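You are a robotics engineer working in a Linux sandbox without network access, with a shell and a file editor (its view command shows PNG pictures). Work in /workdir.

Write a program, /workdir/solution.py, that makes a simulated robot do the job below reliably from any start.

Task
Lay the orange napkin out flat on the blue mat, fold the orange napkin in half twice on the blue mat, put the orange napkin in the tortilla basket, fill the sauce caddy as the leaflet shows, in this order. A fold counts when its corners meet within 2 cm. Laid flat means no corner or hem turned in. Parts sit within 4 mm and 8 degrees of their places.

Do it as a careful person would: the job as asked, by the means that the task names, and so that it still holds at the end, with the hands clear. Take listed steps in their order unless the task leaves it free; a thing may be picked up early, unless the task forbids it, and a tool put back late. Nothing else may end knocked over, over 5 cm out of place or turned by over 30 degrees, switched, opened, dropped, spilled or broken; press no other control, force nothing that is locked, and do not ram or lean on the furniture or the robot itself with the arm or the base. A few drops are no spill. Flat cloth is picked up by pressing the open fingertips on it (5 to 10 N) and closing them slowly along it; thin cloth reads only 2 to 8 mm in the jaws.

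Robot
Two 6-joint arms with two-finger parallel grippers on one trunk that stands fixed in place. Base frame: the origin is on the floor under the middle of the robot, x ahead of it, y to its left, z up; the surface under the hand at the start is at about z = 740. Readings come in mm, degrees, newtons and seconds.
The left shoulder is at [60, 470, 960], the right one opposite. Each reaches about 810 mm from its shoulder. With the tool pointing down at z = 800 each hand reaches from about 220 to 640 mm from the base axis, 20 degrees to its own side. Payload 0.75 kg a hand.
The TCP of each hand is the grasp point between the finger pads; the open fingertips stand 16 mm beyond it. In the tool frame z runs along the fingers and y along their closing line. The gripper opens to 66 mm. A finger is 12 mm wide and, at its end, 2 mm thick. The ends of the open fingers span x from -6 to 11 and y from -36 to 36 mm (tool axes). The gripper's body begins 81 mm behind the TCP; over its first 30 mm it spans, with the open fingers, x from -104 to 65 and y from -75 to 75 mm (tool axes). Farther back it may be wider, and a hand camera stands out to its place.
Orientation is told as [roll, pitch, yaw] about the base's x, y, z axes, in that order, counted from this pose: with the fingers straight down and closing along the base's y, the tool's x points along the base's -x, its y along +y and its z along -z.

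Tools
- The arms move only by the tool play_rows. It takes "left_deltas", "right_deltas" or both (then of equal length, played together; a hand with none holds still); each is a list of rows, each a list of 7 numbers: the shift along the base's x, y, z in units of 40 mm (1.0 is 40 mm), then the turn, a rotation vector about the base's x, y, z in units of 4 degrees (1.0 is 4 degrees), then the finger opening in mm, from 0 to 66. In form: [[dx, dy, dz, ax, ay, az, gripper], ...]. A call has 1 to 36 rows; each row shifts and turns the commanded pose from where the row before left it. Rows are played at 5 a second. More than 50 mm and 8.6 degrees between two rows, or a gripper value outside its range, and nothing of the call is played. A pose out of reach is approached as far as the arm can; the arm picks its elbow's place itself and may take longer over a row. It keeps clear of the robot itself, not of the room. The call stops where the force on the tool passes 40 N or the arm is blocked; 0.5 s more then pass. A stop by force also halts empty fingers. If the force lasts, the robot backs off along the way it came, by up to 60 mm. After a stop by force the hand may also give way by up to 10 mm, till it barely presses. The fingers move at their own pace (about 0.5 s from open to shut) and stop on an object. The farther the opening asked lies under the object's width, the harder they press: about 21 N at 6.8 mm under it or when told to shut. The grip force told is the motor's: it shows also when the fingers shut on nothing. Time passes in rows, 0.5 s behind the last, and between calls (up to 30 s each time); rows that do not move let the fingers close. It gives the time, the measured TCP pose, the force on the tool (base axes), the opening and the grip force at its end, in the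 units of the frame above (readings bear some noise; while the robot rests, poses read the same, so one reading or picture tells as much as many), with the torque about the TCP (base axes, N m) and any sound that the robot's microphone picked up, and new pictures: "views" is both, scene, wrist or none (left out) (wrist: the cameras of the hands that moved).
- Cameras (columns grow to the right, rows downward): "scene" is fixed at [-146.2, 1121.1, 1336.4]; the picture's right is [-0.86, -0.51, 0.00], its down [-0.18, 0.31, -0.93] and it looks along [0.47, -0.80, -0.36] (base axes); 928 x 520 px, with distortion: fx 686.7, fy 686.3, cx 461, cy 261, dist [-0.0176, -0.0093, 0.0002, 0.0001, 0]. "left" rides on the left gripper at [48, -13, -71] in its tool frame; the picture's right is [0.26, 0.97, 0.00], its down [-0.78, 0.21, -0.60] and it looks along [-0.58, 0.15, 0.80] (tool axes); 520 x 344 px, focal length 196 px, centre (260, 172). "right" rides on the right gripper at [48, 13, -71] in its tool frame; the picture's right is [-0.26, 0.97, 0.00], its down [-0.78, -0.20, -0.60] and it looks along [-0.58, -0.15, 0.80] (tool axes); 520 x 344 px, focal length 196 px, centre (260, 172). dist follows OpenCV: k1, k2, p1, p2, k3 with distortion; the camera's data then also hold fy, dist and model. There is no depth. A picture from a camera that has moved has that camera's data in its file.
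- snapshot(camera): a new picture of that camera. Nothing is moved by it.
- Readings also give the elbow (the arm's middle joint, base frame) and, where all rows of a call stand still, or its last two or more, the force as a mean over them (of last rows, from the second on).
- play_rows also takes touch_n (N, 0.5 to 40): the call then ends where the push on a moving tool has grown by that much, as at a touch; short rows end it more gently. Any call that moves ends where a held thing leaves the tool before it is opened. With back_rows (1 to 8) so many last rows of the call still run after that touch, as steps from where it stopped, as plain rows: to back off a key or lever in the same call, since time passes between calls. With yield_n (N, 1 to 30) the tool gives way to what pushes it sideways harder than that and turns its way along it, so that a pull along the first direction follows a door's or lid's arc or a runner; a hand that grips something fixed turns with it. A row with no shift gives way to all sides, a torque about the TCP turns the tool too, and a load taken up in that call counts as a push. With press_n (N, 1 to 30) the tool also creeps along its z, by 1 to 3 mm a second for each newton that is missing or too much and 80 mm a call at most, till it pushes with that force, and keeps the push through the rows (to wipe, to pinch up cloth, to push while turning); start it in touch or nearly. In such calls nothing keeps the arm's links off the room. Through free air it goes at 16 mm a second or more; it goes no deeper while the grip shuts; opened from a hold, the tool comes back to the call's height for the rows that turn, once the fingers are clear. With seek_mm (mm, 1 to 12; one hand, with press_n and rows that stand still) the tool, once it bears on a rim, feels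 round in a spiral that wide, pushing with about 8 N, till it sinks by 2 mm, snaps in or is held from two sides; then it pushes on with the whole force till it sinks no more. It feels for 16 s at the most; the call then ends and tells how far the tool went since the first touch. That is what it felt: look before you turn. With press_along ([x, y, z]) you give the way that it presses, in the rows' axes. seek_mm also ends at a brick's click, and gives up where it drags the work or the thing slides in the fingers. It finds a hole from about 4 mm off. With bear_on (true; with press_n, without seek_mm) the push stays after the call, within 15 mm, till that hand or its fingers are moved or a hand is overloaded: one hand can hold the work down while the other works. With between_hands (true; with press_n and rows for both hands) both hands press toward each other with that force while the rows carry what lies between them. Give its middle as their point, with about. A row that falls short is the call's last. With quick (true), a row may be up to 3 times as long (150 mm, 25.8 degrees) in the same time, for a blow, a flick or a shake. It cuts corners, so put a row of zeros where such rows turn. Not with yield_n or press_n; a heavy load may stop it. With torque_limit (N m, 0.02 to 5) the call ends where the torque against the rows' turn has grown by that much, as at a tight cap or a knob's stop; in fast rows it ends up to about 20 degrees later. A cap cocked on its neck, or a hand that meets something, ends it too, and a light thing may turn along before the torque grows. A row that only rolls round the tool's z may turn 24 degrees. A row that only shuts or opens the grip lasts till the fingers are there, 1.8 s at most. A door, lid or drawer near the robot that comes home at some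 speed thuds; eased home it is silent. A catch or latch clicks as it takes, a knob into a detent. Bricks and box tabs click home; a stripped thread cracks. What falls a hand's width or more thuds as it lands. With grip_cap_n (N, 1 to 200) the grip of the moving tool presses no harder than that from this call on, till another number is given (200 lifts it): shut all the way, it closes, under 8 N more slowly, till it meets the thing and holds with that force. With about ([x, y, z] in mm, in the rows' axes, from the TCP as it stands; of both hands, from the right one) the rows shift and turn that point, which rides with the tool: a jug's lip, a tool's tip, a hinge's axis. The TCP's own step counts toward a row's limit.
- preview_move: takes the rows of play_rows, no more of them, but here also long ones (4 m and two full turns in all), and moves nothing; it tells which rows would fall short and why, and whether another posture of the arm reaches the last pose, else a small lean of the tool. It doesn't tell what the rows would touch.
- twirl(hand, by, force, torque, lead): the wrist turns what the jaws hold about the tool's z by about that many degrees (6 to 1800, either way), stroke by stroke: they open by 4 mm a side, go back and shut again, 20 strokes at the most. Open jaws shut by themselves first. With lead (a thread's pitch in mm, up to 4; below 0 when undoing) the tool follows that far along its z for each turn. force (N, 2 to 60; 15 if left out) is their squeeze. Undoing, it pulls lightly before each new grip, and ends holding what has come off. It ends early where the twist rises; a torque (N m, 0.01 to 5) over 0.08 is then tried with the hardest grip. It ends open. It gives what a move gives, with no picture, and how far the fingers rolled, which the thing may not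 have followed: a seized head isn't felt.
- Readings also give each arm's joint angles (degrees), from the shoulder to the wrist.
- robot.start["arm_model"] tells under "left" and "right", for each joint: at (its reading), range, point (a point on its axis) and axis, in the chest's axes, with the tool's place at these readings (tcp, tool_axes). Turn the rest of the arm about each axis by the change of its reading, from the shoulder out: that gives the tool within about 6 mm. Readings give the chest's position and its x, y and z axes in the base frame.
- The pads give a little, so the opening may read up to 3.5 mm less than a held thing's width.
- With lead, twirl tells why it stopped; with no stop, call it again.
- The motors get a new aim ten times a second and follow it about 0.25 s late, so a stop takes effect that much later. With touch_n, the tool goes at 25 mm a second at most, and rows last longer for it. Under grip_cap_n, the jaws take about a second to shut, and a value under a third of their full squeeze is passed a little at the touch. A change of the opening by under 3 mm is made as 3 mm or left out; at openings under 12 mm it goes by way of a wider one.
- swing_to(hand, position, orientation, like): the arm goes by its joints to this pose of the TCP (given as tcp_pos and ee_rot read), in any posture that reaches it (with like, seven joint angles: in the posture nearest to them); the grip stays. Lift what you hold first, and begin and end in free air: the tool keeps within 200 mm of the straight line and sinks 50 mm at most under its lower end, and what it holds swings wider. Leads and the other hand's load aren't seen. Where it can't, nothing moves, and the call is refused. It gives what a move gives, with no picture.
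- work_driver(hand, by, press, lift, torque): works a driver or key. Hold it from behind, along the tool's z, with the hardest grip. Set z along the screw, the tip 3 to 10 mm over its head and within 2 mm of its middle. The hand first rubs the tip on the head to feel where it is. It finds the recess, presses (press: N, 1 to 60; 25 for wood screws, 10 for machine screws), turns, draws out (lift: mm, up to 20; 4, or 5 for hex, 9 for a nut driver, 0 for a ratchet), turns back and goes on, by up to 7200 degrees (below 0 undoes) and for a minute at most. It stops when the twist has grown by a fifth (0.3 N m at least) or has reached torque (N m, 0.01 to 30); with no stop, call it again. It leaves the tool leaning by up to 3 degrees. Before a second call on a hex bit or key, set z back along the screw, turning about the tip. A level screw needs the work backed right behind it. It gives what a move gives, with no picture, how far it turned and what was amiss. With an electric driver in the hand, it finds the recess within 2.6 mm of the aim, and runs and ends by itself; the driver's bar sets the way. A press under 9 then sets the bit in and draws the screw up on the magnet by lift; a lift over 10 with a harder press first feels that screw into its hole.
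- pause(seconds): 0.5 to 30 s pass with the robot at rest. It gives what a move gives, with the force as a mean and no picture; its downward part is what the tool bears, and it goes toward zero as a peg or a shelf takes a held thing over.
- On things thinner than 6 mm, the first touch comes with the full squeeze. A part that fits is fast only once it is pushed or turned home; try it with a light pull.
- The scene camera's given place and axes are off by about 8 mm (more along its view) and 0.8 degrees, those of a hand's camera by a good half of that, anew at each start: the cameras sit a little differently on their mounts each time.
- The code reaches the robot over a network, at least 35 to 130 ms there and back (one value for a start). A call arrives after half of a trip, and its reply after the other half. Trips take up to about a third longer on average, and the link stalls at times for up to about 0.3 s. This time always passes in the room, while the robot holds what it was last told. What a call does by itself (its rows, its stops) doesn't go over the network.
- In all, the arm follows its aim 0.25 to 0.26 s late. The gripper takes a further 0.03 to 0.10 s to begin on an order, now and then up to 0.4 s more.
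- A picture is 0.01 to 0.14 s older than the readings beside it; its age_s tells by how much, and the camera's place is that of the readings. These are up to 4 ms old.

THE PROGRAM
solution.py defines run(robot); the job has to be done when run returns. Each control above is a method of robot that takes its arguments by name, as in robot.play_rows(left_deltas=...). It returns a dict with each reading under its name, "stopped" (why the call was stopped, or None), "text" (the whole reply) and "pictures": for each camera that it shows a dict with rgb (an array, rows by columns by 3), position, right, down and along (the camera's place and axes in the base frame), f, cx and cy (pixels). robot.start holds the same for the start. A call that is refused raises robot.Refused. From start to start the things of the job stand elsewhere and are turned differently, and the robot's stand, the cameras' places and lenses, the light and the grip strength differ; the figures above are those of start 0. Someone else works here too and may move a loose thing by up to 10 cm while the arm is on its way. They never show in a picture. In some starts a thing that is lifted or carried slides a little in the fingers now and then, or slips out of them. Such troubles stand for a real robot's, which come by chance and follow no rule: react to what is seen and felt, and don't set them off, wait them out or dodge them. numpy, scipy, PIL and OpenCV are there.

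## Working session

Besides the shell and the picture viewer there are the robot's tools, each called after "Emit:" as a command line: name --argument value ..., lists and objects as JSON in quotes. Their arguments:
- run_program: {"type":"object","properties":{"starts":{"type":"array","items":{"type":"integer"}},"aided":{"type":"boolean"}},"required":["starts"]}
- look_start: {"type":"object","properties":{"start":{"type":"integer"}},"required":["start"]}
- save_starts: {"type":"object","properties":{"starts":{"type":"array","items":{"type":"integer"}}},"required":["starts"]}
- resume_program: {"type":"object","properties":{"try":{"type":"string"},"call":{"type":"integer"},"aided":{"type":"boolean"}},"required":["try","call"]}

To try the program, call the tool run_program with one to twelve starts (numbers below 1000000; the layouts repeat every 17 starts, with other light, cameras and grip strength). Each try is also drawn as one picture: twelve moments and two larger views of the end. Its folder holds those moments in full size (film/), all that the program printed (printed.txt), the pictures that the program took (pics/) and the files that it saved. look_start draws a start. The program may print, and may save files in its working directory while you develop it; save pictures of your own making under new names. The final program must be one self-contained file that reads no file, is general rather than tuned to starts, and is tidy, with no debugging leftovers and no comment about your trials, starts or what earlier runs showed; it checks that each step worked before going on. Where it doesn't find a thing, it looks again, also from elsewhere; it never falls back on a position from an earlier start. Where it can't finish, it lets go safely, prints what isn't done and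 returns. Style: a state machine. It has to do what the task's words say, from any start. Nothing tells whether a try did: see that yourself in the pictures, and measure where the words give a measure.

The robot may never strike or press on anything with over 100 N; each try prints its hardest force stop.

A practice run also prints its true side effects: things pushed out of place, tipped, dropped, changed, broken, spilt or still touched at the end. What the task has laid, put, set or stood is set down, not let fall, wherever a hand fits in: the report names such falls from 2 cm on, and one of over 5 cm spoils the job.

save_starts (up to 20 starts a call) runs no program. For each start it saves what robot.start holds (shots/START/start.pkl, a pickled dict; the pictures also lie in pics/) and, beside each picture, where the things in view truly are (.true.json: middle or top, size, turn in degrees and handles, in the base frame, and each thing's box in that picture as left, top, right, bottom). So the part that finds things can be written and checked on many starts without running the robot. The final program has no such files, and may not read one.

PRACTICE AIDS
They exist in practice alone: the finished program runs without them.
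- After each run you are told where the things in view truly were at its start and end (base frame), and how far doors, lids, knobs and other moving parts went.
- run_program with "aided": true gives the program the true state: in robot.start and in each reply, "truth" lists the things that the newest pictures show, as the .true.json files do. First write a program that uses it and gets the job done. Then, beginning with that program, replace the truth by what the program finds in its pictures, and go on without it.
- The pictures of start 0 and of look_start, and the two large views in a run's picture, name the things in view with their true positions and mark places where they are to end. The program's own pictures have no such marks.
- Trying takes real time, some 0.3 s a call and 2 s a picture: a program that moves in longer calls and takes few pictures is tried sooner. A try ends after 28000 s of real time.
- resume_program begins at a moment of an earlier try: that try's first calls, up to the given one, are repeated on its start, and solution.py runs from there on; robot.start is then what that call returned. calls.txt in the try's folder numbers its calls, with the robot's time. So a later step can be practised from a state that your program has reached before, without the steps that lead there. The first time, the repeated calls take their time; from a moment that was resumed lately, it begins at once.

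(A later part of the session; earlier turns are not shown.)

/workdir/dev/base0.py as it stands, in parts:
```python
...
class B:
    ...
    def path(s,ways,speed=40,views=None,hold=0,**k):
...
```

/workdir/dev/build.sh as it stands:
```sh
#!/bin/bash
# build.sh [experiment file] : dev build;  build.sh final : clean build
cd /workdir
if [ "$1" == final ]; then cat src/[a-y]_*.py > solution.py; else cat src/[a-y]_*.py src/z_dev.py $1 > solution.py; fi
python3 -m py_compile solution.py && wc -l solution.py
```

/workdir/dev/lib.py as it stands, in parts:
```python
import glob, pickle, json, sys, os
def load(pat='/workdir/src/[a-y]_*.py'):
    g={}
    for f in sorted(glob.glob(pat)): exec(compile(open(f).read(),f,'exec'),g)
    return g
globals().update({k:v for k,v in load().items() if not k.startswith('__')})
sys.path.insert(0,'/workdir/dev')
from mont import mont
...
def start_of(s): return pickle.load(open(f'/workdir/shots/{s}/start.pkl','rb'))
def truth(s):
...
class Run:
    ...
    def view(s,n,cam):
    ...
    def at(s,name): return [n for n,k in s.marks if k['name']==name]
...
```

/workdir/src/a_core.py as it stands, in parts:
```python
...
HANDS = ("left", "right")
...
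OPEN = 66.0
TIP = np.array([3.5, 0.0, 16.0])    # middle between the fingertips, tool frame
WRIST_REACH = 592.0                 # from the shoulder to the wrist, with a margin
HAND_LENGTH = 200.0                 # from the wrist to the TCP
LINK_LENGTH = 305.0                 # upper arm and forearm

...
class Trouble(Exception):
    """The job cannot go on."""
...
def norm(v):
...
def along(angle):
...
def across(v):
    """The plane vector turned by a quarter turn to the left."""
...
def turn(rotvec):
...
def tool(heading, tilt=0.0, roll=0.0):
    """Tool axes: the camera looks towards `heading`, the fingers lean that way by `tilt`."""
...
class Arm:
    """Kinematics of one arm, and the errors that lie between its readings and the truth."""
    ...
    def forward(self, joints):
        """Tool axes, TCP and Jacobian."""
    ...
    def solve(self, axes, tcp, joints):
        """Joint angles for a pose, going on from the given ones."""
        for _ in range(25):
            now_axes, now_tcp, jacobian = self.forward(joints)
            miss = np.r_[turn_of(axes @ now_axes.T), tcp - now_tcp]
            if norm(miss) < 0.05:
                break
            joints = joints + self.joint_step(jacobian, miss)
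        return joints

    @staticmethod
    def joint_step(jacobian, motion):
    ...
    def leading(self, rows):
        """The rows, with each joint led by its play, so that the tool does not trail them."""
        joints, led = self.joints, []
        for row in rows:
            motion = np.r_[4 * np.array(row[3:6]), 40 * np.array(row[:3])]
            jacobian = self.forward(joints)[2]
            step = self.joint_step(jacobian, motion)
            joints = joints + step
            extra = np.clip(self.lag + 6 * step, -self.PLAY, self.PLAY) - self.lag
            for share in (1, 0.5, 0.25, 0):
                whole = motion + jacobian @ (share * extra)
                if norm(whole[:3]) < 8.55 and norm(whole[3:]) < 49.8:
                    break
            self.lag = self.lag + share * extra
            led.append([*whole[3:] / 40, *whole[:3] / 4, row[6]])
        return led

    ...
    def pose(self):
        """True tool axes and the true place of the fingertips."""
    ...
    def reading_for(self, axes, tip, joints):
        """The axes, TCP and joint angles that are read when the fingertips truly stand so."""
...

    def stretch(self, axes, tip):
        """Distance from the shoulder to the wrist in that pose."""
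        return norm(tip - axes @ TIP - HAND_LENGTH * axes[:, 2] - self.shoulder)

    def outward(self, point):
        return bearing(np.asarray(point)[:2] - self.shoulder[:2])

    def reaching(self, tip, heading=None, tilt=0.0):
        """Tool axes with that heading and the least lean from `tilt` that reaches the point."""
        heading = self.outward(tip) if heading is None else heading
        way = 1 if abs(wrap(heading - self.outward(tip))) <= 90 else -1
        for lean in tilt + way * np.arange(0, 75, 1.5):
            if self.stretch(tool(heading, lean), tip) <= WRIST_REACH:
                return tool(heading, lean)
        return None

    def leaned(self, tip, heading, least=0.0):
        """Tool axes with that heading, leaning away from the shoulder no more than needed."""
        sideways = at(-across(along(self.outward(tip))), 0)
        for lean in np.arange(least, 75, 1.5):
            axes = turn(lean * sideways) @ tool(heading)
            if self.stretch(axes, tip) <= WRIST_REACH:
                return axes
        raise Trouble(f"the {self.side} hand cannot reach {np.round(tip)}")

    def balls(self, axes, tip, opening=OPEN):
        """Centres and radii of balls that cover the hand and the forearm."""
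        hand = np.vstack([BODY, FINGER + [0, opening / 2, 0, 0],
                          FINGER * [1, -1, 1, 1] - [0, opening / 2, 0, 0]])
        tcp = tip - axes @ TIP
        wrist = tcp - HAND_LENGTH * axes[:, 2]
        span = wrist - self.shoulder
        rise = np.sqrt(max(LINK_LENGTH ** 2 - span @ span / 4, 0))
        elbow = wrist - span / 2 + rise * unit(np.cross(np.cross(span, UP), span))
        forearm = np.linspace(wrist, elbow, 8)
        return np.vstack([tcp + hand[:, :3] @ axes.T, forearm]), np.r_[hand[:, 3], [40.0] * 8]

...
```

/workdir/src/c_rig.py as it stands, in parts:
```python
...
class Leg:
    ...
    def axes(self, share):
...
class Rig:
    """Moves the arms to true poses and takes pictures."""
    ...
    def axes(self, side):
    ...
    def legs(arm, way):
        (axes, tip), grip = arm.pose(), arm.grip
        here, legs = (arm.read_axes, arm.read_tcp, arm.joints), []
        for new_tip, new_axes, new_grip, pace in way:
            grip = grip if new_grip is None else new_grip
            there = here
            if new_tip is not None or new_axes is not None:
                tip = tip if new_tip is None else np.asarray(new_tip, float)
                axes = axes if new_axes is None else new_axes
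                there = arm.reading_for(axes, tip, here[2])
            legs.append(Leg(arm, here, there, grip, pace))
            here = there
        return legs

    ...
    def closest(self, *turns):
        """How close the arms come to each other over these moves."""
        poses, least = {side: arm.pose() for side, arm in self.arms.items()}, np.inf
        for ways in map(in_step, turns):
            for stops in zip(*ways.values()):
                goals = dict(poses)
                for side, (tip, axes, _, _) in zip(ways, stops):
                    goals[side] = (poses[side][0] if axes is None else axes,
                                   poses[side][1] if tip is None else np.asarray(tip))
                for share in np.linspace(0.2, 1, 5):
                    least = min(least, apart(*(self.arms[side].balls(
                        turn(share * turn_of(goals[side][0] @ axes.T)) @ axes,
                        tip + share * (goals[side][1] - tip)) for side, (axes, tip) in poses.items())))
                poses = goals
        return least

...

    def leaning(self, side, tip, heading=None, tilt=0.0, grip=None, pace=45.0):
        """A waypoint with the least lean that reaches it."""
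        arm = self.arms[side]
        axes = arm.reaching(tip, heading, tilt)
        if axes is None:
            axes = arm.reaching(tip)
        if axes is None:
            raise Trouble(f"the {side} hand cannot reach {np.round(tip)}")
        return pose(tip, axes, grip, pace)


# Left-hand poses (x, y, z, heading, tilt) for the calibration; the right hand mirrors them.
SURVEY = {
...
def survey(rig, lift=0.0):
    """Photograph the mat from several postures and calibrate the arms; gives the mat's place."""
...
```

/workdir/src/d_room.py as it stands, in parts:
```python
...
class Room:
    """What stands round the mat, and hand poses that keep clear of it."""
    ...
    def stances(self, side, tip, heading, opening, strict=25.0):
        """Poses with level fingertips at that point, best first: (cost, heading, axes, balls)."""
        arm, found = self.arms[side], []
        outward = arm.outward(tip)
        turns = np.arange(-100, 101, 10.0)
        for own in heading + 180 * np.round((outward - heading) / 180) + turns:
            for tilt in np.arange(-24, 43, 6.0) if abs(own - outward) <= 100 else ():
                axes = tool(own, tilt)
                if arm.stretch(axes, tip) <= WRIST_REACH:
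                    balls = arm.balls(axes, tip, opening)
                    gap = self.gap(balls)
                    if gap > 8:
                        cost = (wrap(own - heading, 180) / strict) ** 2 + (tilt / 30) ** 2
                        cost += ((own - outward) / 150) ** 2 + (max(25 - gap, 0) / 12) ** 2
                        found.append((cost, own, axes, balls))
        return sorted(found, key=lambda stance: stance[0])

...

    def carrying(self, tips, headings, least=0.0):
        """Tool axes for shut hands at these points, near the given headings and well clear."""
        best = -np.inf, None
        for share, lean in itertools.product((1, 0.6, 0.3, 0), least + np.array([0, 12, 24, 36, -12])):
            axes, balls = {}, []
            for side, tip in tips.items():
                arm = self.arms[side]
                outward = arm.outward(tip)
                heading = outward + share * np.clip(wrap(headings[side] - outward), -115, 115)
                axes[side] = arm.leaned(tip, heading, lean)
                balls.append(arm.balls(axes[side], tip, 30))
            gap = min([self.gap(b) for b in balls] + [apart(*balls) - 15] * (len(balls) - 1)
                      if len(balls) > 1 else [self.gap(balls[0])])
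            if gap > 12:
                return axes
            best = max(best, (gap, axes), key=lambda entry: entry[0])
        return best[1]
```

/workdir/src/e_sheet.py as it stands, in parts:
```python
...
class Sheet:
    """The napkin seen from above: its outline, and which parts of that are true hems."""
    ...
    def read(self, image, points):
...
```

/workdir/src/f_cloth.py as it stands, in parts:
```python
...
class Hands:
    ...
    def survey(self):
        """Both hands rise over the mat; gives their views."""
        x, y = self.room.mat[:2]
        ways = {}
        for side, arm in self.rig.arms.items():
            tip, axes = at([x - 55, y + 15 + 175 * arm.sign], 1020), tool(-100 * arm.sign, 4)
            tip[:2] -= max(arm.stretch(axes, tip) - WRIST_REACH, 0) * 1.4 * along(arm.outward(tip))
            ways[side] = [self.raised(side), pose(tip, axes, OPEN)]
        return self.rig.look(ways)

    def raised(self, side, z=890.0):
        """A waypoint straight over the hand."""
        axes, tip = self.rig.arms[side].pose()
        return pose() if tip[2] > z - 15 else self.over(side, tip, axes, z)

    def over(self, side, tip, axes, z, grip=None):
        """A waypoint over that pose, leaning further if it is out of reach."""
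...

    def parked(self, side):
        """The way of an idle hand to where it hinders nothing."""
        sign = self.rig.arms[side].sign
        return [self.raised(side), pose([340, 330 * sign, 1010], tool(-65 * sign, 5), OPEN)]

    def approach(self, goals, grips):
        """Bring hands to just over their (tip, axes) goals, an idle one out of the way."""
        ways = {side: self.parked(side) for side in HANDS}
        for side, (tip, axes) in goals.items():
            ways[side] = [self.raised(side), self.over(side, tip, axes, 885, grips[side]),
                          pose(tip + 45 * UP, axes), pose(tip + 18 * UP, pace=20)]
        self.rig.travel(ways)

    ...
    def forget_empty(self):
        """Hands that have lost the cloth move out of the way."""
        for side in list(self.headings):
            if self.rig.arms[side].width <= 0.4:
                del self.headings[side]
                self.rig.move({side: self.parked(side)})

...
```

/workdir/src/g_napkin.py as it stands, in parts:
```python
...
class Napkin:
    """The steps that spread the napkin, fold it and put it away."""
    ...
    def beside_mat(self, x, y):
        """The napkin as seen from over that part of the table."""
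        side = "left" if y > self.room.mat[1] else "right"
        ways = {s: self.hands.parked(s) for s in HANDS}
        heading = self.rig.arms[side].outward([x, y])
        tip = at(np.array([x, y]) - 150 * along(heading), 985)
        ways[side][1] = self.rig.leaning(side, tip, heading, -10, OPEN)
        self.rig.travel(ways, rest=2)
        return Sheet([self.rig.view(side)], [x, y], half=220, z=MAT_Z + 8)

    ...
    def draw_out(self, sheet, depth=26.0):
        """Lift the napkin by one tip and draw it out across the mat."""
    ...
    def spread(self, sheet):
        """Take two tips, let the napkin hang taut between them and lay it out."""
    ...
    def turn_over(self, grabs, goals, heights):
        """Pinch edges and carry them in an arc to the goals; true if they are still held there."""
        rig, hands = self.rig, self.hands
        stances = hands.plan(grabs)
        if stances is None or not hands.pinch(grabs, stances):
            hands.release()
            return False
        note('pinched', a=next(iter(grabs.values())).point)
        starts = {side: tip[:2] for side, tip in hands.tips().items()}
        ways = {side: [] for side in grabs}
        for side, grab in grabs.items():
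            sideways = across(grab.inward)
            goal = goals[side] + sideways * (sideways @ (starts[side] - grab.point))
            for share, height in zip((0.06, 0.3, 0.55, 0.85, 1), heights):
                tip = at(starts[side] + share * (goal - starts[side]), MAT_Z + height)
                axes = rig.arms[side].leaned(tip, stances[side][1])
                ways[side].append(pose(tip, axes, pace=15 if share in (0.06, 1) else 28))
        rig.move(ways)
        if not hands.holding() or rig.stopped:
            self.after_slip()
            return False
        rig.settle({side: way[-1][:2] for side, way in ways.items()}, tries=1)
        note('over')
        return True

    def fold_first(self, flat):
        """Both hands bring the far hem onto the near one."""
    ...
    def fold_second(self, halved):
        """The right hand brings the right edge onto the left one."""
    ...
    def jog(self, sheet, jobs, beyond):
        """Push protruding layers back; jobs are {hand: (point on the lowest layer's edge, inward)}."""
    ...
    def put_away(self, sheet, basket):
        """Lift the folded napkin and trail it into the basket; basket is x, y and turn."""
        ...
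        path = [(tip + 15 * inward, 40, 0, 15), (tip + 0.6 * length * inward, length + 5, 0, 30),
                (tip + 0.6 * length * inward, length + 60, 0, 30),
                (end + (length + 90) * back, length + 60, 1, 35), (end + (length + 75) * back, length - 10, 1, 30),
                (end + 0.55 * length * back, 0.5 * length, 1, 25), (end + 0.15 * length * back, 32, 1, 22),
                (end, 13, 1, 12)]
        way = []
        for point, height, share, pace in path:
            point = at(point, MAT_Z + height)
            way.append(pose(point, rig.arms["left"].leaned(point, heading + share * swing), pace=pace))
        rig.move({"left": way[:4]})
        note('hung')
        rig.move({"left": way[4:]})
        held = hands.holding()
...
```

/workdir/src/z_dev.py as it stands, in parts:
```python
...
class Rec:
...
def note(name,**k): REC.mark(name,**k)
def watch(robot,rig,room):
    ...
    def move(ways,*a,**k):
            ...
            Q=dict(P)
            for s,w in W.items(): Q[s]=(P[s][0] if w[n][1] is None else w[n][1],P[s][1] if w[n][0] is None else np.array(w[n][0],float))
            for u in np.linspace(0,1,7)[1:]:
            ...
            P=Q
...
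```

```bash
cd /workdir; cat > dev/fake.py <<'EOF'
"a kinematic stand-in that only checks that the code runs"
exec(open('/workdir/dev/lib.py').read())
exec(open('/workdir/src/z_dev.py').read())
from scipy.spatial.transform import Rotation as Rot
class Fake:
    class Refused(Exception): pass
    def __init__(s,st):
        s.start=st; s.r={k:v for k,v in st.items() if k!='pictures'}; s.a={h:Arm(h,st) for h in HANDS}; s.t=0; s.pics=st['pictures']
    def play_rows(s,**k):
        n=0
        for h in HANDS:
            if h+'_deltas' not in k: continue
            a=s.a[h]; R,p,q=a.read_axes,a.read_tcp,a.joints; rows=k[h+'_deltas']; assert 1<=len(rows)<=36 and n in(0,len(rows)); n=len(rows)
            for row in rows:
                f=3 if k.get('quick') else 1
                assert norm(row[:3])*40<=50*f and norm(row[3:6])*4<=8.6*f and 0<=row[6]<=66,row
                p=p+40*np.array(row[:3]); R=turn(4*np.array(row[3:6]))@R; q=a.solve(R,p,q)
                if norm(a.forward(q)[1]-p)>3 or (q<a.limits[:,0]).any() or (q>a.limits[:,1]).any(): print('   unreachable',h,p,q)
            J=np.zeros(7); J[Arm.JOINTS]=q
            s.r.update({h+'_tcp_pos':p,h+'_ee_rot':Rot.from_matrix(R@np.diag([-1.,1,-1])).as_euler('xyz',degrees=True),h+'_joint angles':J,h+'_gripper_width':max(row[6],1.5)}); a.note(s.r)
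        s.t+=n*.2+.5; return dict(s.r,t=round(s.t,1),stopped=None,text='',pictures={})
    def snapshot(s,camera): return dict(pictures={camera:dict(s.pics[camera],rgb=s.pics[camera]['rgb'][::20,::20])},text='')
def fake(run):
    r=Run(run); os.makedirs('/workdir/tmp/x_start0',exist_ok=True); os.chdir('/workdir/tmp/x_start0')
    robot=Rec(Fake(start_of(r.num%17))); rig=Rig(robot); room=Room(rig.arms,r.mat); watch(robot,rig,room)
    for k,t in truth(r.num).items():
        if 'bottle' in k or 'shaker' in k: room.posts[k]=(*t['centre'][:2],18,t['foot_top_z'][1])
    return r,robot,rig,room
EOF
cat > dev/t11.py <<'EOF'
exec(open('/workdir/dev/fake.py').read())
OPT=dict(noflip=1,shake=1,reach2=31,pick='nip')
for run in ('005_start9','005_start6','005_start0'):
    r,robot,rig,room=fake(run); N=Napkin(rig,room); OPT['noflip']^=1
    N.beside_mat(630,310); print('heap seen',rig.arms['left'].pose()[1])
    n=r.at('heap')[0]; N.draw_out(Sheet([r.view(n,'left')],[640,320],half=200,z=750))
    for n in r.at('look'):
        N.hands.survey(); sh=Sheet([r.view(n,h) for h in HANDS],r.mat); t=time.time(); print(n,N.spread(sh),round(time.time()-t,1))
    os.system("grep -E '==|!!' dev.txt | cut -c1-170")
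r,robot,rig,room=fake('015_start8'); N=Napkin(rig,room); S=[Sheet([r.view(n,h) for h in HANDS],r.mat) for n in r.at('look')]
N.hands.survey(); flat=S[0].corners; N.fold_first(flat); N.hands.survey(); inw=np.array([1.,0]); lw=np.array([0,1.])
print(N.jog(S[1],{'left':(flat[0]-25*lw,inw),'right':(flat[1]+25*lw,inw)},5)); N.hands.survey(); half=S[1].corners; print(half,S[2].corners)
print(N.fold_second(half)); N.hands.survey(); print(N.jog(S[2],{'left':(half[0]+25*inw,-lw)},6),N.jog(S[2],{'left':(half[0]-30*lw,inw)},6))
for OPT['pick'] in ('nip','spine'): N.hands.survey(); print(N.put_away(S[2],np.array([368,312,-91.]))); N.beside_mat(368,312)
os.system("grep -E '==|!!' dev.txt | cut -c1-170"); print(robot.t)
EOF
python3 dev/t11.py 2>&1 | tail -90
```

```text
heap seen [489.8 352.1 983.8]
Traceback (most recent call last):
  File "/workdir/dev/t11.py", line 6, in <module>
    n=r.at('heap')[0]; N.draw_out(Sheet([r.view(n,'left')],[640,320],half=200,z=750))
                       ~~~~~~~~~~^^^^^^^^^^^^^^^^^^^^^^^^^^^^^^^^^^^^^^^^^^^^^^^^^^^^
  File "/workdir/src/g_napkin.py", line 59, in draw_out
    note('one', side=side, xy=point)
    ^^^^
NameError: name 'note' is not defined. Did you mean: 'None'?
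```

```bash
cd /workdir; python3 - <<'EOF'
p='dev/lib.py'; s=open(p).read()
a=s.index("def load("); b=s.index("sys.path.insert")
s=s[:a]+"for _f in sorted(glob.glob('/workdir/src/[a-y]_*.py')): exec(compile(open(_f).read(),_f,'exec'))\n"+s[b:]
open(p,'w').write(s)
EOF
python3 dev/t11.py 2>&1 | tail -90
```

```text
== two {'a': [489.1, 124.4], 'b': [497.5, -97.8], 'hem': 150.0, 'psi': -2.8, 'cost': 3.6, 'edge': False, 'way': 1} 
== taut {'span': 310.9} 
== down {} 
== pinched {'a': [572.0, 129.8]} 
== over {} 
== pinched {'a': [357.9, -141.1]} 
== over {} 
== pinched3 {} 
== hung {} 
== down3 {} 
== pinched3 {} 
== hung {} 
== down3 {} 

   unreachable left [ 363.9   87.3 1120.4] [ 51.5  59.1 -26.6   0.2 136.  112.1]
   unreachable left [ 363.9   92.3 1120.4] [ 51.1  59.7 -28.3   0.3 137.2 111.8]
   unreachable left [ 363.9   97.3 1120.4] [ 50.7  60.3 -30.    0.4 138.2 111.5]
   unreachable left [ 363.9  102.3 1120.4] [ 50.3  60.8 -31.5   0.6 139.3 111.2]
   unreachable left [ 363.9  107.3 1120.4] [ 49.9  61.3 -33.1   0.7 140.3 110.9]
   unreachable left [ 363.9  112.3 1120.4] [ 49.5  61.8 -34.5   0.8 141.3 110.6]
   unreachable left [ 363.9  112.3 1150.4] [ 49.5  54.2 -23.8   0.8 138.1 110.5]
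   unreachable left [ 363.9  112.3 1090.4] [ 49.5  68.4 -42.9   0.9 143.1 110.7]
   unreachable left [ 363.9  112.3 1150.4] [ 49.5  54.2 -23.8   0.8 138.1 110.5]
   unreachable left [ 363.9  112.3 1090.4] [ 49.5  68.4 -42.9   0.9 143.1 110.7]
   unreachable left [ 363.9  112.3 1120.4] [ 49.5  61.8 -34.5   0.8 141.3 110.6]
   unreachable left [ 363.9  112.3 1120.4] [ 49.5  61.8 -34.5   0.8 141.3 110.6]
   unreachable left [ 363.9  112.3 1120.4] [ 49.5  61.8 -34.5   0.8 141.3 110.6]
   unreachable left [ 317.1  108.7 1121.8] [ 54.6  62.8 -39.3  -0.2 147.9 110.5]
   unreachable left [ 273.5  107.8 1123.2] [ 59.7  63.4 -42.8  -0.7 153.6 111.7]
   unreachable left [ 229.9  106.9 1124.6] [ 65.1  63.7 -45.   -0.9 158.5 112.9]
   unreachable left [ 186.3  106.  1126. ] [ 70.9  63.7 -46.2  -0.2 162.5 115.3]
   unreachable left [ 217.8  106.4 1100.6] [ 66.6  68.3 -49.9   0.1 161.3 114. ]
   unreachable left [ 245.4  106.5 1075.1] [ 63.   72.6 -52.4   0.1 159.6 113.6]
   unreachable left [ 273.1  106.6 1049.7] [ 59.6  76.5 -54.    0.1 157.2 113.4]
   unreachable left [ 300.8  106.7 1024.3] [ 56.5  80.1 -54.5   0.1 154.2 113.4]
   unreachable left [328.6 106.8 998.7] [ 53.5  83.2 -54.    0.1 150.6 114.3]
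   unreachable left [356.8 106.2 971.7] [ 50.8  85.8 -51.8   0.1 146.5 114.8]
   unreachable left [384.5 106.3 946.3] [ 48.3  87.9 -49.3   0.1 141.8 115.4]
   unreachable left [411.9 106.6 920.6] [ 46.   89.9 -46.8  -0.1 136.6 114.2]
   unreachable left [438.9 106.6 894.9] [ 43.8  91.3 -43.3  -0.  130.9 113.8]
   unreachable left [466.2 106.8 869.2] [ 41.8  92.  -38.5  -0.  124.7 113.6]
   unreachable left [493.4 106.9 843.5] [ 40.   91.8 -32.3  -0.  117.9 113.5]
   unreachable left [521.3 106.6 821.5] [ 38.3  90.1 -23.9   0.  110.  114. ]
   unreachable left [549.8 105.8 801.8] [ 36.6  86.  -11.2   0.  100.2 114.4]
   unreachable left [560.8 107.4 786.3] [ 35.9  88.7 -13.5   0.   97.  113. ]
   unreachable left [573.5 107.8 777.1] [ 35.2  90.  -14.    0.   93.2 112.3]
   unreachable left [582.  108.2 770.4] [ 34.7  90.8 -14.1   0.1  90.5 111.8]
   unreachable left [585.6 108.6 765.5] [ 34.5  91.1 -13.6   0.1  89.1 111.6]
   unreachable left [585.6 108.6 765.5] [ 34.5  91.1 -13.6   0.1  89.1 111.6]
   unreachable left [587.7 107.1 780.1] [ 34.5  89.7 -13.6   0.1  89.6 111.6]
   unreachable left [587.8 107.1 783.4] [ 34.5  89.4 -13.6   0.1  89.9 111.6]
   unreachable left [586.9 107.7 797.4] [ 34.5  87.5 -12.5   0.1  91.3 111.6]
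   unreachable left [586.9 107.7 809. ] [ 34.5  86.  -11.8   0.1  92.  111.6]
   unreachable left [586.9 107.7 814.4] [ 34.5  85.3 -11.5   0.1  92.4 111.6]
54 True 0.4
heap seen [489.1 352.4 983.3]
14 True 0.3
25 True 0.4
   unreachable left [577.8 158.6 765.9] [ 31.1  72.9  21.9  -0.2  84.9 113.2]
   unreachable left [579.4 160.  789.5] [ 30.9  70.4  22.5  -0.2  86.4 113. ]
   unreachable left [582.9 159.5 805. ] [ 30.8  70.   20.3  -0.2  88.1 112.9]
   unreachable right [ 565.3 -144.4  765.9] [ 32.9  70.4  27.   -0.4  82.3 -56.9]
   unreachable right [ 574.  -146.9  765.9] [ 32.3  75.2  17.3  -0.4  86.9 -57.6]
   unreachable right [ 575.9 -148.3  789.3] [ 32.1  70.2  22.9  -0.4  85.2 -57.8]
36 True 0.5
   unreachable left [575.6 151.9 765.9] [ 31.8  73.8  20.1  -0.3  85.6 -58.1]
   unreachable left [576.9 153.6 789.3] [ 31.6  70.5  22.4  -0.4  86.1 -58.3]
   unreachable right [ 565.3 -144.6  765.9] [ 32.9  70.3  27.1  -0.4  82.3 -56.9]
   unreachable right [ 574.1 -147.1  765.9] [ 32.3  75.2  17.4  -0.4  86.9 -57.6]
   unreachable right [ 575.9 -148.4  789.3] [ 32.1  70.3  22.8  -0.4  85.3 -57.8]
47 True 0.4
58 True 0.3
True
[[ 291.1  144.8]
 [ 283.2 -150.5]
 [ 432.1 -154.8]
 [ 438.   142. ]] [[288.7 149.1]
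 [287.3  -0.4]
 [438.2  -4.2]
 [441.7 141.2]]
   unreachable right [360.  138.4 759.5] [63.9 72.4 27.4 -0.7 57.  65.3]
   unreachable right [356.7 148.3 759.7] [64.6 78.7 14.6 -1.  62.9 66. ]
   unreachable right [355.5 149.5 783.3] [64.8 74.2 19.3 -1.  62.1 66.1]
   unreachable right [354.6 150.1 794.7] [64.9 72.5 20.7 -1.1 62.2 66.2]
   unreachable right [354.1 150.3 800. ] [64.9 71.9 21.  -1.1 62.5 66.3]
True
True True
True
True
108.1
```

```bash
cd /workdir; python3 - <<'EOF'
p='src/a_core.py'; s=open(p).read()
a=s.index("    def leaned(self"); b=s.index("    def balls(self")
s=s[:a]+'''    def leaned(self, tip, axes, least=0.0):
        """These tool axes, leaning away from the shoulder as far as it takes to reach the point."""
        sideways = at(-across(along(self.outward(tip))), 0)
        for lean in np.arange(least, 80, 1.5):
            if self.stretch(turn(lean * sideways) @ axes, tip) <= WRIST_REACH:
                return turn(lean * sideways) @ axes
        raise Trouble(f"the {self.side} hand cannot reach {np.round(tip)}")

'''+s[b:]
s=s.replace("            joints = joints + self.joint_step(jacobian, miss)\n","            joints = joints + self.joint_step(jacobian, miss)\n            joints[2] = max(joints[2], 12)\n")
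s=s.replace("            joints = joints + step\n            extra","            joints = joints + step\n            joints[2] = max(joints[2], 12)\n            extra")
open(p,'w').write(s)
p='src/c_rig.py'; s=open(p).read()
s=s.replace("there = arm.reading_for(axes, tip, here[2])","there = arm.reading_for(arm.leaned(tip, axes), tip, here[2])")
s=s.replace("""                    goals[side] = (poses[side][0] if axes is None else axes,
                                   poses[side][1] if tip is None else np.asarray(tip))""","""                    tip = poses[side][1] if tip is None else np.asarray(tip)
                    goals[side] = self.arms[side].leaned(tip, poses[side][0] if axes is None else axes), tip""")
a=s.index("    def leaning("); b=s.index("# Left-hand poses")
s=s[:a].rstrip()+"\n\n\n"+s[b:]
open(p,'w').write(s)
p='src/a_core.py'; s=open(p).read()
a=s.index("    def reaching(self"); b=s.index("    def leaned(self")
s=s[:a]+s[b:]; open(p,'w').write(s)
p='src/d_room.py'; s=open(p).read()
s=s.replace("arm.leaned(tip, heading, lean)","arm.leaned(tip, tool(heading), lean)").replace("headings, least=0.0):","headings):").replace("least + np.array([0, 12, 24, 36, -12])","(0, 12, 24, 36, -12)")
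open(p,'w').write(s)
p='src/f_cloth.py'; s=open(p).read()
a=s.index("    def raised("); b=s.index("    def parked(")
s=s[:a]+'''    def raised(self, side, z=890.0):
        """A waypoint straight over the hand."""
        tip = self.rig.tip(side)
        return pose() if tip[2] > z - 15 else pose(at(tip, z))

'''+s[b:]
s=s.replace("self.over(side, tip, axes, 885, grips[side])","pose(at(tip, 885), axes, grips[side])")
open(p,'w').write(s)
p='src/g_napkin.py'; s=open(p).read()
s=s.replace("self.rig.leaning(side, tip, heading, -10, OPEN)","pose(tip, tool(heading, -10), OPEN)")
s=s.replace("""                axes = rig.arms[side].leaned(tip, stances[side][1])
                ways[side].append(pose(tip, axes, pace""","""                ways[side].append(pose(tip, tool(stances[side][1]), pace""")
s=s.replace('rig.arms["left"].leaned(point, heading + share * swing)','tool(heading + share * swing)')
open(p,'w').write(s)
EOF
sed -i 's/^    os.system("grep -E .==|!!. dev.txt | cut -c1-170")/    print(os.popen("grep -E \x27two|!!\x27 dev.txt | cut -c1-170").read())/; s/^os.system("grep -E .==|!!. dev.txt | cut -c1-170")/print(os.popen("grep -E -A1 \x27!!\x27 dev.txt | cut -c1-170").read())/' dev/t11.py; python3 dev/t11.py 2>&1 | tail -70; python3 -c "
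exec(open('/workdir/dev/lib.py').read()); print(Arm('left',start_of(0)).limits.T)"
```

```text
   unreachable left [568.2  94.1 766.5] [ 43.3  71.2  28.7 -23.3  72.6  75.2]
   unreachable left [569.9  91.4 766.5] [ 43.4  73.3  24.4 -23.   74.6  74.4]
   unreachable left [572.2  88.8 766.5] [ 43.4  77.4  16.1 -22.7  78.5  72.8]
   unreachable left [571.9  88.8 766.5] [ 43.5  77.2  16.4 -22.7  78.4  72.8]
   unreachable left [572.2  88.8 766.5] [ 43.4  77.4  16.  -22.7  78.6  72.7]
54 True 0.4
== two {'a': [558.6, 127.3], 'b': [405.2, -48.0], 'hem': 38.0, 'psi': 41.4, 'cost': 3.8, 'edge': False, 'way': 1} 
== two {'a': [544.1, 111.6], 'b': [551.7, -115.3], 'hem': 62.0, 'psi': -2.4, 'cost': 4.3, 'edge': False, 'way': 1} 
== two {'a': [275.3, 118.8], 'b': [291.3, -126.8], 'hem': 278.0, 'psi': -4.2, 'cost': 0.1, 'edge': True, 'way': 1} 
== two {'a': [357.3, 168.1], 'b': [514.5, 32.6], 'hem': 0.0, 'psi': -45.2, 'cost': 4.6, 'edge': False, 'way': 1} 
== two {'a': [570.0, 109.2], 'b': [369.7, -38.3], 'hem': 238.0, 'psi': 52.7, 'cost': 3.0, 'edge': True, 'way': 1} 

heap seen [489.4 352.7 983.5]
   unreachable left [614.6  63.5 763. ] [36.4 70.8 31.2 -0.5 50.8 -8.6]
   unreachable left [614.6  63.5 763. ] [36.4 70.8 31.2 -0.5 50.8 -8.6]
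14 True 0.3
   unreachable right [ 625.9 -150.5  766.7] [ 35.2  70.8  29.4 -20.9  66.4  60.4]
   unreachable right [ 625.5 -150.5  766.7] [ 35.2  70.7  29.7 -20.9  66.3  60.4]
   unreachable right [ 625.9 -150.5  766.7] [ 35.2  70.8  29.4 -20.9  66.4  60.4]
25 True 0.4
   unreachable left [592.4  86.3 756.6] [ 25.4  70.2  39.2  44.3  57.8 -82.3]
   unreachable left [592.7  86.3 756.6] [ 25.4  70.3  39.   44.3  57.9 -82.2]
   unreachable left [592.4  86.3 756.6] [ 25.4  70.2  39.2  44.3  57.8 -82.3]
   unreachable left [592.7  86.3 756.6] [ 25.4  70.3  39.   44.3  57.9 -82.2]
   unreachable left [592.4  86.3 756.6] [ 25.4  70.2  39.2  44.3  57.8 -82.3]
36 True 0.3
   unreachable left [609.   81.1 770. ] [ 25.8  70.8  35.4  41.9  56.1 -74.9]
   unreachable left [609.   81.  765.6] [ 25.9  71.3  35.1  42.   55.9 -75.2]
47 True 0.4
54 True 0.4
== two {'a': [603.3, 60.3], 'b': [440.6, -118.7], 'hem': 114.0, 'psi': 43.8, 'cost': 4.8, 'edge': False, 'way': 1} 
== two {'a': [376.8, -79.6], 'b': [626.2, -171.4], 'hem': 274.0, 'psi': -70.2, 'cost': 2.2, 'edge': True, 'way': -1} 
== two {'a': [593.9, 69.8], 'b': [601.9, -177.0], 'hem': 278.0, 'psi': -1.8, 'cost': 2.6, 'edge': True, 'way': 1} 
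== two {'a': [605.9, 69.9], 'b': [595.3, -183.3], 'hem': 286.0, 'psi': 1.7, 'cost': 3.9, 'edge': True, 'way': 1} 
== two {'a': [554.0, 68.9], 'b': [316.4, 24.8], 'hem': 42.0, 'psi': 81.8, 'cost': 5.1, 'edge': False, 'way': 1} 
   !! gap arms -5 room 105
   !! gap arms -13 room 172

heap seen [489.1 352.4 983.3]
14 True 0.3
25 True 0.4
36 True 0.5
47 True 0.3
58 True 0.3
== two {'a': [575.8, 124.6], 'b': [400.9, 21.7], 'hem': 112.0, 'psi': 57.7, 'cost': 4.7, 'edge': False, 'way': 1} 
== two {'a': [478.1, 19.0], 'b': [553.0, -102.6], 'hem': 86.0, 'psi': -32.9, 'cost': 5.5, 'edge': False, 'way': 1} 
   !! gap arms -9 room 63
   !! gap arms 2 room 124
   !! gap arms 6 room 310
== two {'a': [548.4, 100.5], 'b': [325.1, 54.2], 'hem': 246.0, 'psi': 77.8, 'cost': 1.6, 'edge': True, 'way': 1} 
   !! gap arms 2 room 51
   !! gap arms 2 room 129
== two {'a': [574.1, 141.2], 'b': [554.7, -124.7], 'hem': 298.0, 'psi': 5.0, 'cost': 0.8, 'edge': True, 'way': 1} 
== two {'a': [489.1, 124.4], 'b': [497.5, -97.8], 'hem': 150.0, 'psi': -2.8, 'cost': 3.6, 'edge': False, 'way': 1} 

True
[[ 291.1  144.8]
 [ 283.2 -150.5]
 [ 432.1 -154.8]
 [ 438.   142. ]] [[288.7 149.1]
 [287.3  -0.4]
 [438.2  -4.2]
 [441.7 141.2]]
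   unreachable right [366.8 168.5 758.1] [64.6 70.7 35.3 -1.7 38.  66.9]
True
True True
True
True

108.5
[[-175. -104.    2. -175. -105. -175.]
 [ 175.   70.  178.  175.  126.  175.]]
```

```bash
cd /workdir; python3 - <<'EOF'
exec(open('/workdir/dev/lib.py').read())
a=Arm('left',start_of(0)); print(a.joint_points)
for q in ([36.4,70.8,31.2,-0.5,50.8,-8.6],[64.6,70.7,35.3,-1.7,38,66.9],[30,40,80,0,60,0],[30,60,50,0,30,0]):
    R,p,J=a.forward(np.array(q)); w=p-200*R[:,2]-a.shoulder; d=norm(w); print(q,w,d,90-np.degrees(np.arcsin(w[2]/d)+np.arccos(d/610)),2*np.degrees(np.arccos(d/610)))
for lean in range(0,60,6):
    best=0
    for r in range(400,800,4):
        R=tool(0,lean); tip=np.array([60+r,470,742.]); w=tip-R@TIP-200*R[:,2]-a.shoulder; d=norm(w)
        if d<=596 and 90-np.degrees(np.arcsin(w[2]/d)+np.arccos(d/610))<69: best=r
    print(lean,best,end=' | ')
EOF
```

```text
[[  60.2  469.8  911.9]
 [  60.2  469.8  959.9]
 [ 152.8  350.6 1225.9]
 [ 275.5  192.7 1227.4]
 [ 336.8  113.7 1228.2]
 [ 335.3  115.7 1123.5]]
[36.4, 70.8, 31.2, -0.5, 50.8, -8.6] [ 479.8 -353.7  -19.7] 596.4608283359777 79.79866852428087 24.18829861632313
[64.6, 70.7, 35.3, -1.7, 38, 66.9] [ 253.5 -533.9  -39.5] 592.3364310596093 80.0012363390339 27.643658699600774
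[30, 40, 80, 0, 60, 0] [ 431.5 -249.1   41.9] 499.96073998589463 50.24371427451997 69.90890134604895
[30, 60, 50, 0, 30, 0] [ 494.7 -285.6   -4. ] 571.2839552235425 69.87569449272203 41.0461495031795
0 564 | 6 584 | 12 608 | 18 628 | 24 644 | 30 660 | 36 672 | 42 680 | 48 688 | 54 688 | 
```

```bash
cd /workdir; python3 - <<'EOF'
p='src/a_core.py'; s=open(p).read()
a=s.index("    def stretch(self"); b=s.index("    def outward(self")
s=s[:a]+'''    def overreach(self, axes, tip):
        """By about how much the wrist lies too far or too low for the arm; at most 0 if in reach."""
        span = tip - axes @ TIP - HAND_LENGTH * axes[:, 2] - self.shoulder
        length = norm(span)
        rise = np.arcsin(span[2] / length) + np.arccos(min(length / (2 * LINK_LENGTH), 1))
        return max(length - WRIST_REACH, 3 * (LEAST_RISE - np.degrees(rise)))

'''+s[b:]
s=s.replace("self.stretch(turn(lean * sideways) @ axes, tip) <= WRIST_REACH","self.overreach(turn(lean * sideways) @ axes, tip) <= 0")
s=s.replace("LINK_LENGTH = 305.0 ","LEAST_RISE = 11.0                   # of the upper arm over the level\nLINK_LENGTH = 305.0 ")
s=s.replace("""        for lean in np.arange(least, 80, 1.5):
            if self.overreach(turn(lean * sideways) @ axes, tip) <= 0:
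                return turn(lean * sideways) @ axes
        raise Trouble(f"the {self.side} hand cannot reach {np.round(tip)}")
""","""        best = np.inf, axes
        for lean in np.arange(least, 70, 1.5):
            leaning = turn(lean * sideways) @ axes
            beyond = self.overreach(leaning, tip)
            if beyond <= 0:
                return leaning
            best = min(best, (beyond + lean / 20, leaning), key=lambda entry: entry[0])
        return best[1]
""")
open(p,'w').write(s)
p='src/d_room.py'; s=open(p).read()
s=s.replace("arm.stretch(axes, tip) <= WRIST_REACH","arm.overreach(axes, tip) <= 0"); open(p,'w').write(s)
p='src/f_cloth.py'; s=open(p).read()
s=s.replace("max(arm.stretch(axes, tip) - WRIST_REACH, 0)","max(arm.overreach(axes, tip), 0)"); open(p,'w').write(s)
exec(open('/workdir/dev/lib.py').read())
a=Arm('left',start_of(0))
for z in (742,760,800,860):
  print(z,[(lean,max([r for r in range(400,800,2) if a.overreach(tool(0,lean),np.array([60+r,470,z*1.]))<=0])) for lean in range(0,60,6)])
EOF
python3 dev/t11.py 2>&1 | grep -v "^[0-9]* True" | tail -50
```

```text
742 [(0, 588), (6, 610), (12, 632), (18, 654), (24, 676), (30, 696), (36, 712), (42, 724), (48, 734), (54, 738)]
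760 [(0, 588), (6, 610), (12, 632), (18, 654), (24, 676), (30, 696), (36, 714), (42, 730), (48, 740), (54, 748)]
800 [(0, 586), (6, 608), (12, 630), (18, 652), (24, 674), (30, 696), (36, 716), (42, 734), (48, 750), (54, 764)]
860 [(0, 576), (6, 598), (12, 622), (18, 644), (24, 668), (30, 690), (36, 710), (42, 730), (48, 748), (54, 764)]
   unreachable left [572.2  88.8 766.5] [ 43.4  77.4  16.1 -22.7  78.5  72.8]
   unreachable left [571.9  88.8 766.5] [ 43.5  77.2  16.4 -22.7  78.4  72.8]
   unreachable left [572.2  88.8 766.5] [ 43.4  77.4  16.  -22.7  78.6  72.7]
== two {'a': [558.6, 127.3], 'b': [405.2, -48.0], 'hem': 38.0, 'psi': 41.4, 'cost': 3.8, 'edge': False, 'way': 1} 
== two {'a': [544.1, 111.6], 'b': [551.7, -115.3], 'hem': 62.0, 'psi': -2.4, 'cost': 4.3, 'edge': False, 'way': 1} 
== two {'a': [275.3, 118.8], 'b': [291.3, -126.8], 'hem': 278.0, 'psi': -4.2, 'cost': 0.1, 'edge': True, 'way': 1} 
== two {'a': [357.3, 168.1], 'b': [514.5, 32.6], 'hem': 0.0, 'psi': -45.2, 'cost': 4.6, 'edge': False, 'way': 1} 
== two {'a': [570.0, 109.2], 'b': [369.7, -38.3], 'hem': 238.0, 'psi': 52.7, 'cost': 3.0, 'edge': True, 'way': 1} 

heap seen [489.4 352.7 983.5]
   unreachable left [614.7  63.4 762.7] [36.4 70.9 30.9 -0.5 51.  -8.6]
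   unreachable left [614.7  63.4 762.7] [36.4 70.9 30.9 -0.5 51.  -8.6]
   unreachable right [ 625.9 -150.5  766.7] [ 35.2  70.8  29.4 -20.9  66.4  60.4]
   unreachable right [ 625.5 -150.5  766.7] [ 35.2  70.7  29.7 -20.9  66.3  60.4]
   unreachable right [ 625.9 -150.5  766.7] [ 35.2  70.8  29.4 -20.9  66.4  60.4]
== two {'a': [603.3, 60.3], 'b': [440.6, -118.7], 'hem': 114.0, 'psi': 43.8, 'cost': 4.8, 'edge': False, 'way': 1} 
== two {'a': [376.8, -79.6], 'b': [626.2, -171.4], 'hem': 274.0, 'psi': -70.2, 'cost': 2.2, 'edge': True, 'way': -1} 
== two {'a': [593.9, 69.8], 'b': [601.9, -177.0], 'hem': 278.0, 'psi': -1.8, 'cost': 3.6, 'edge': True, 'way': 1} 
== two {'a': [591.4, 66.4], 'b': [584.2, -176.7], 'hem': 286.0, 'psi': 1.7, 'cost': 5.8, 'edge': False, 'way': 1} 
== two {'a': [554.0, 68.9], 'b': [316.4, 24.8], 'hem': 42.0, 'psi': 81.8, 'cost': 5.1, 'edge': False, 'way': 1} 
   !! gap arms -5 room 105
   !! gap arms -13 room 172

heap seen [489.1 352.4 983.3]
== two {'a': [575.8, 124.6], 'b': [400.9, 21.7], 'hem': 112.0, 'psi': 57.7, 'cost': 4.7, 'edge': False, 'way': 1} 
== two {'a': [478.1, 19.0], 'b': [553.0, -102.6], 'hem': 86.0, 'psi': -32.9, 'cost': 5.5, 'edge': False, 'way': 1} 
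   !! gap arms -9 room 63
   !! gap arms 2 room 124
   !! gap arms 6 room 310
== two {'a': [548.4, 100.5], 'b': [325.1, 54.2], 'hem': 246.0, 'psi': 77.8, 'cost': 1.6, 'edge': True, 'way': 1} 
   !! gap arms 2 room 51
   !! gap arms 2 room 129
== two {'a': [574.1, 141.2], 'b': [554.7, -124.7], 'hem': 298.0, 'psi': 5.0, 'cost': 0.8, 'edge': True, 'way': 1} 
== two {'a': [489.1, 124.4], 'b': [497.5, -97.8], 'hem': 150.0, 'psi': -2.8, 'cost': 3.6, 'edge': False, 'way': 1} 

True
[[ 291.1  144.8]
 [ 283.2 -150.5]
 [ 432.1 -154.8]
 [ 438.   142. ]] [[288.7 149.1]
 [287.3  -0.4]
 [438.2  -4.2]
 [441.7 141.2]]
   unreachable right [366.8 168.5 758.1] [64.6 70.7 35.3 -1.7 38.  66.9]
True
True True
True
True

108.5
```

```bash
cd /workdir; sed -i 's/^LEAST_RISE = 11.0/LEAST_RISE = 12.5/' src/a_core.py; sed -i "s/P\[s\]\[0\] if w\[n\]\[1\] is None else w\[n\]\[1\],P\[s\]\[1\] if w\[n\]\[0\] is None else np.array(w\[n\]\[0\],float))$/P[s][0] if w[n][1] is None else w[n][1],P[s][1] if w[n][0] is None else np.array(w[n][0],float)); Q[s]=(rig.arms[s].leaned(Q[s][1],Q[s][0]),Q[s][1])/" src/z_dev.py; python3 dev/t11.py 2>&1 | grep -c unreach; dev/build.sh dev/e6.py
```

```text
10
1372 solution.py
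```

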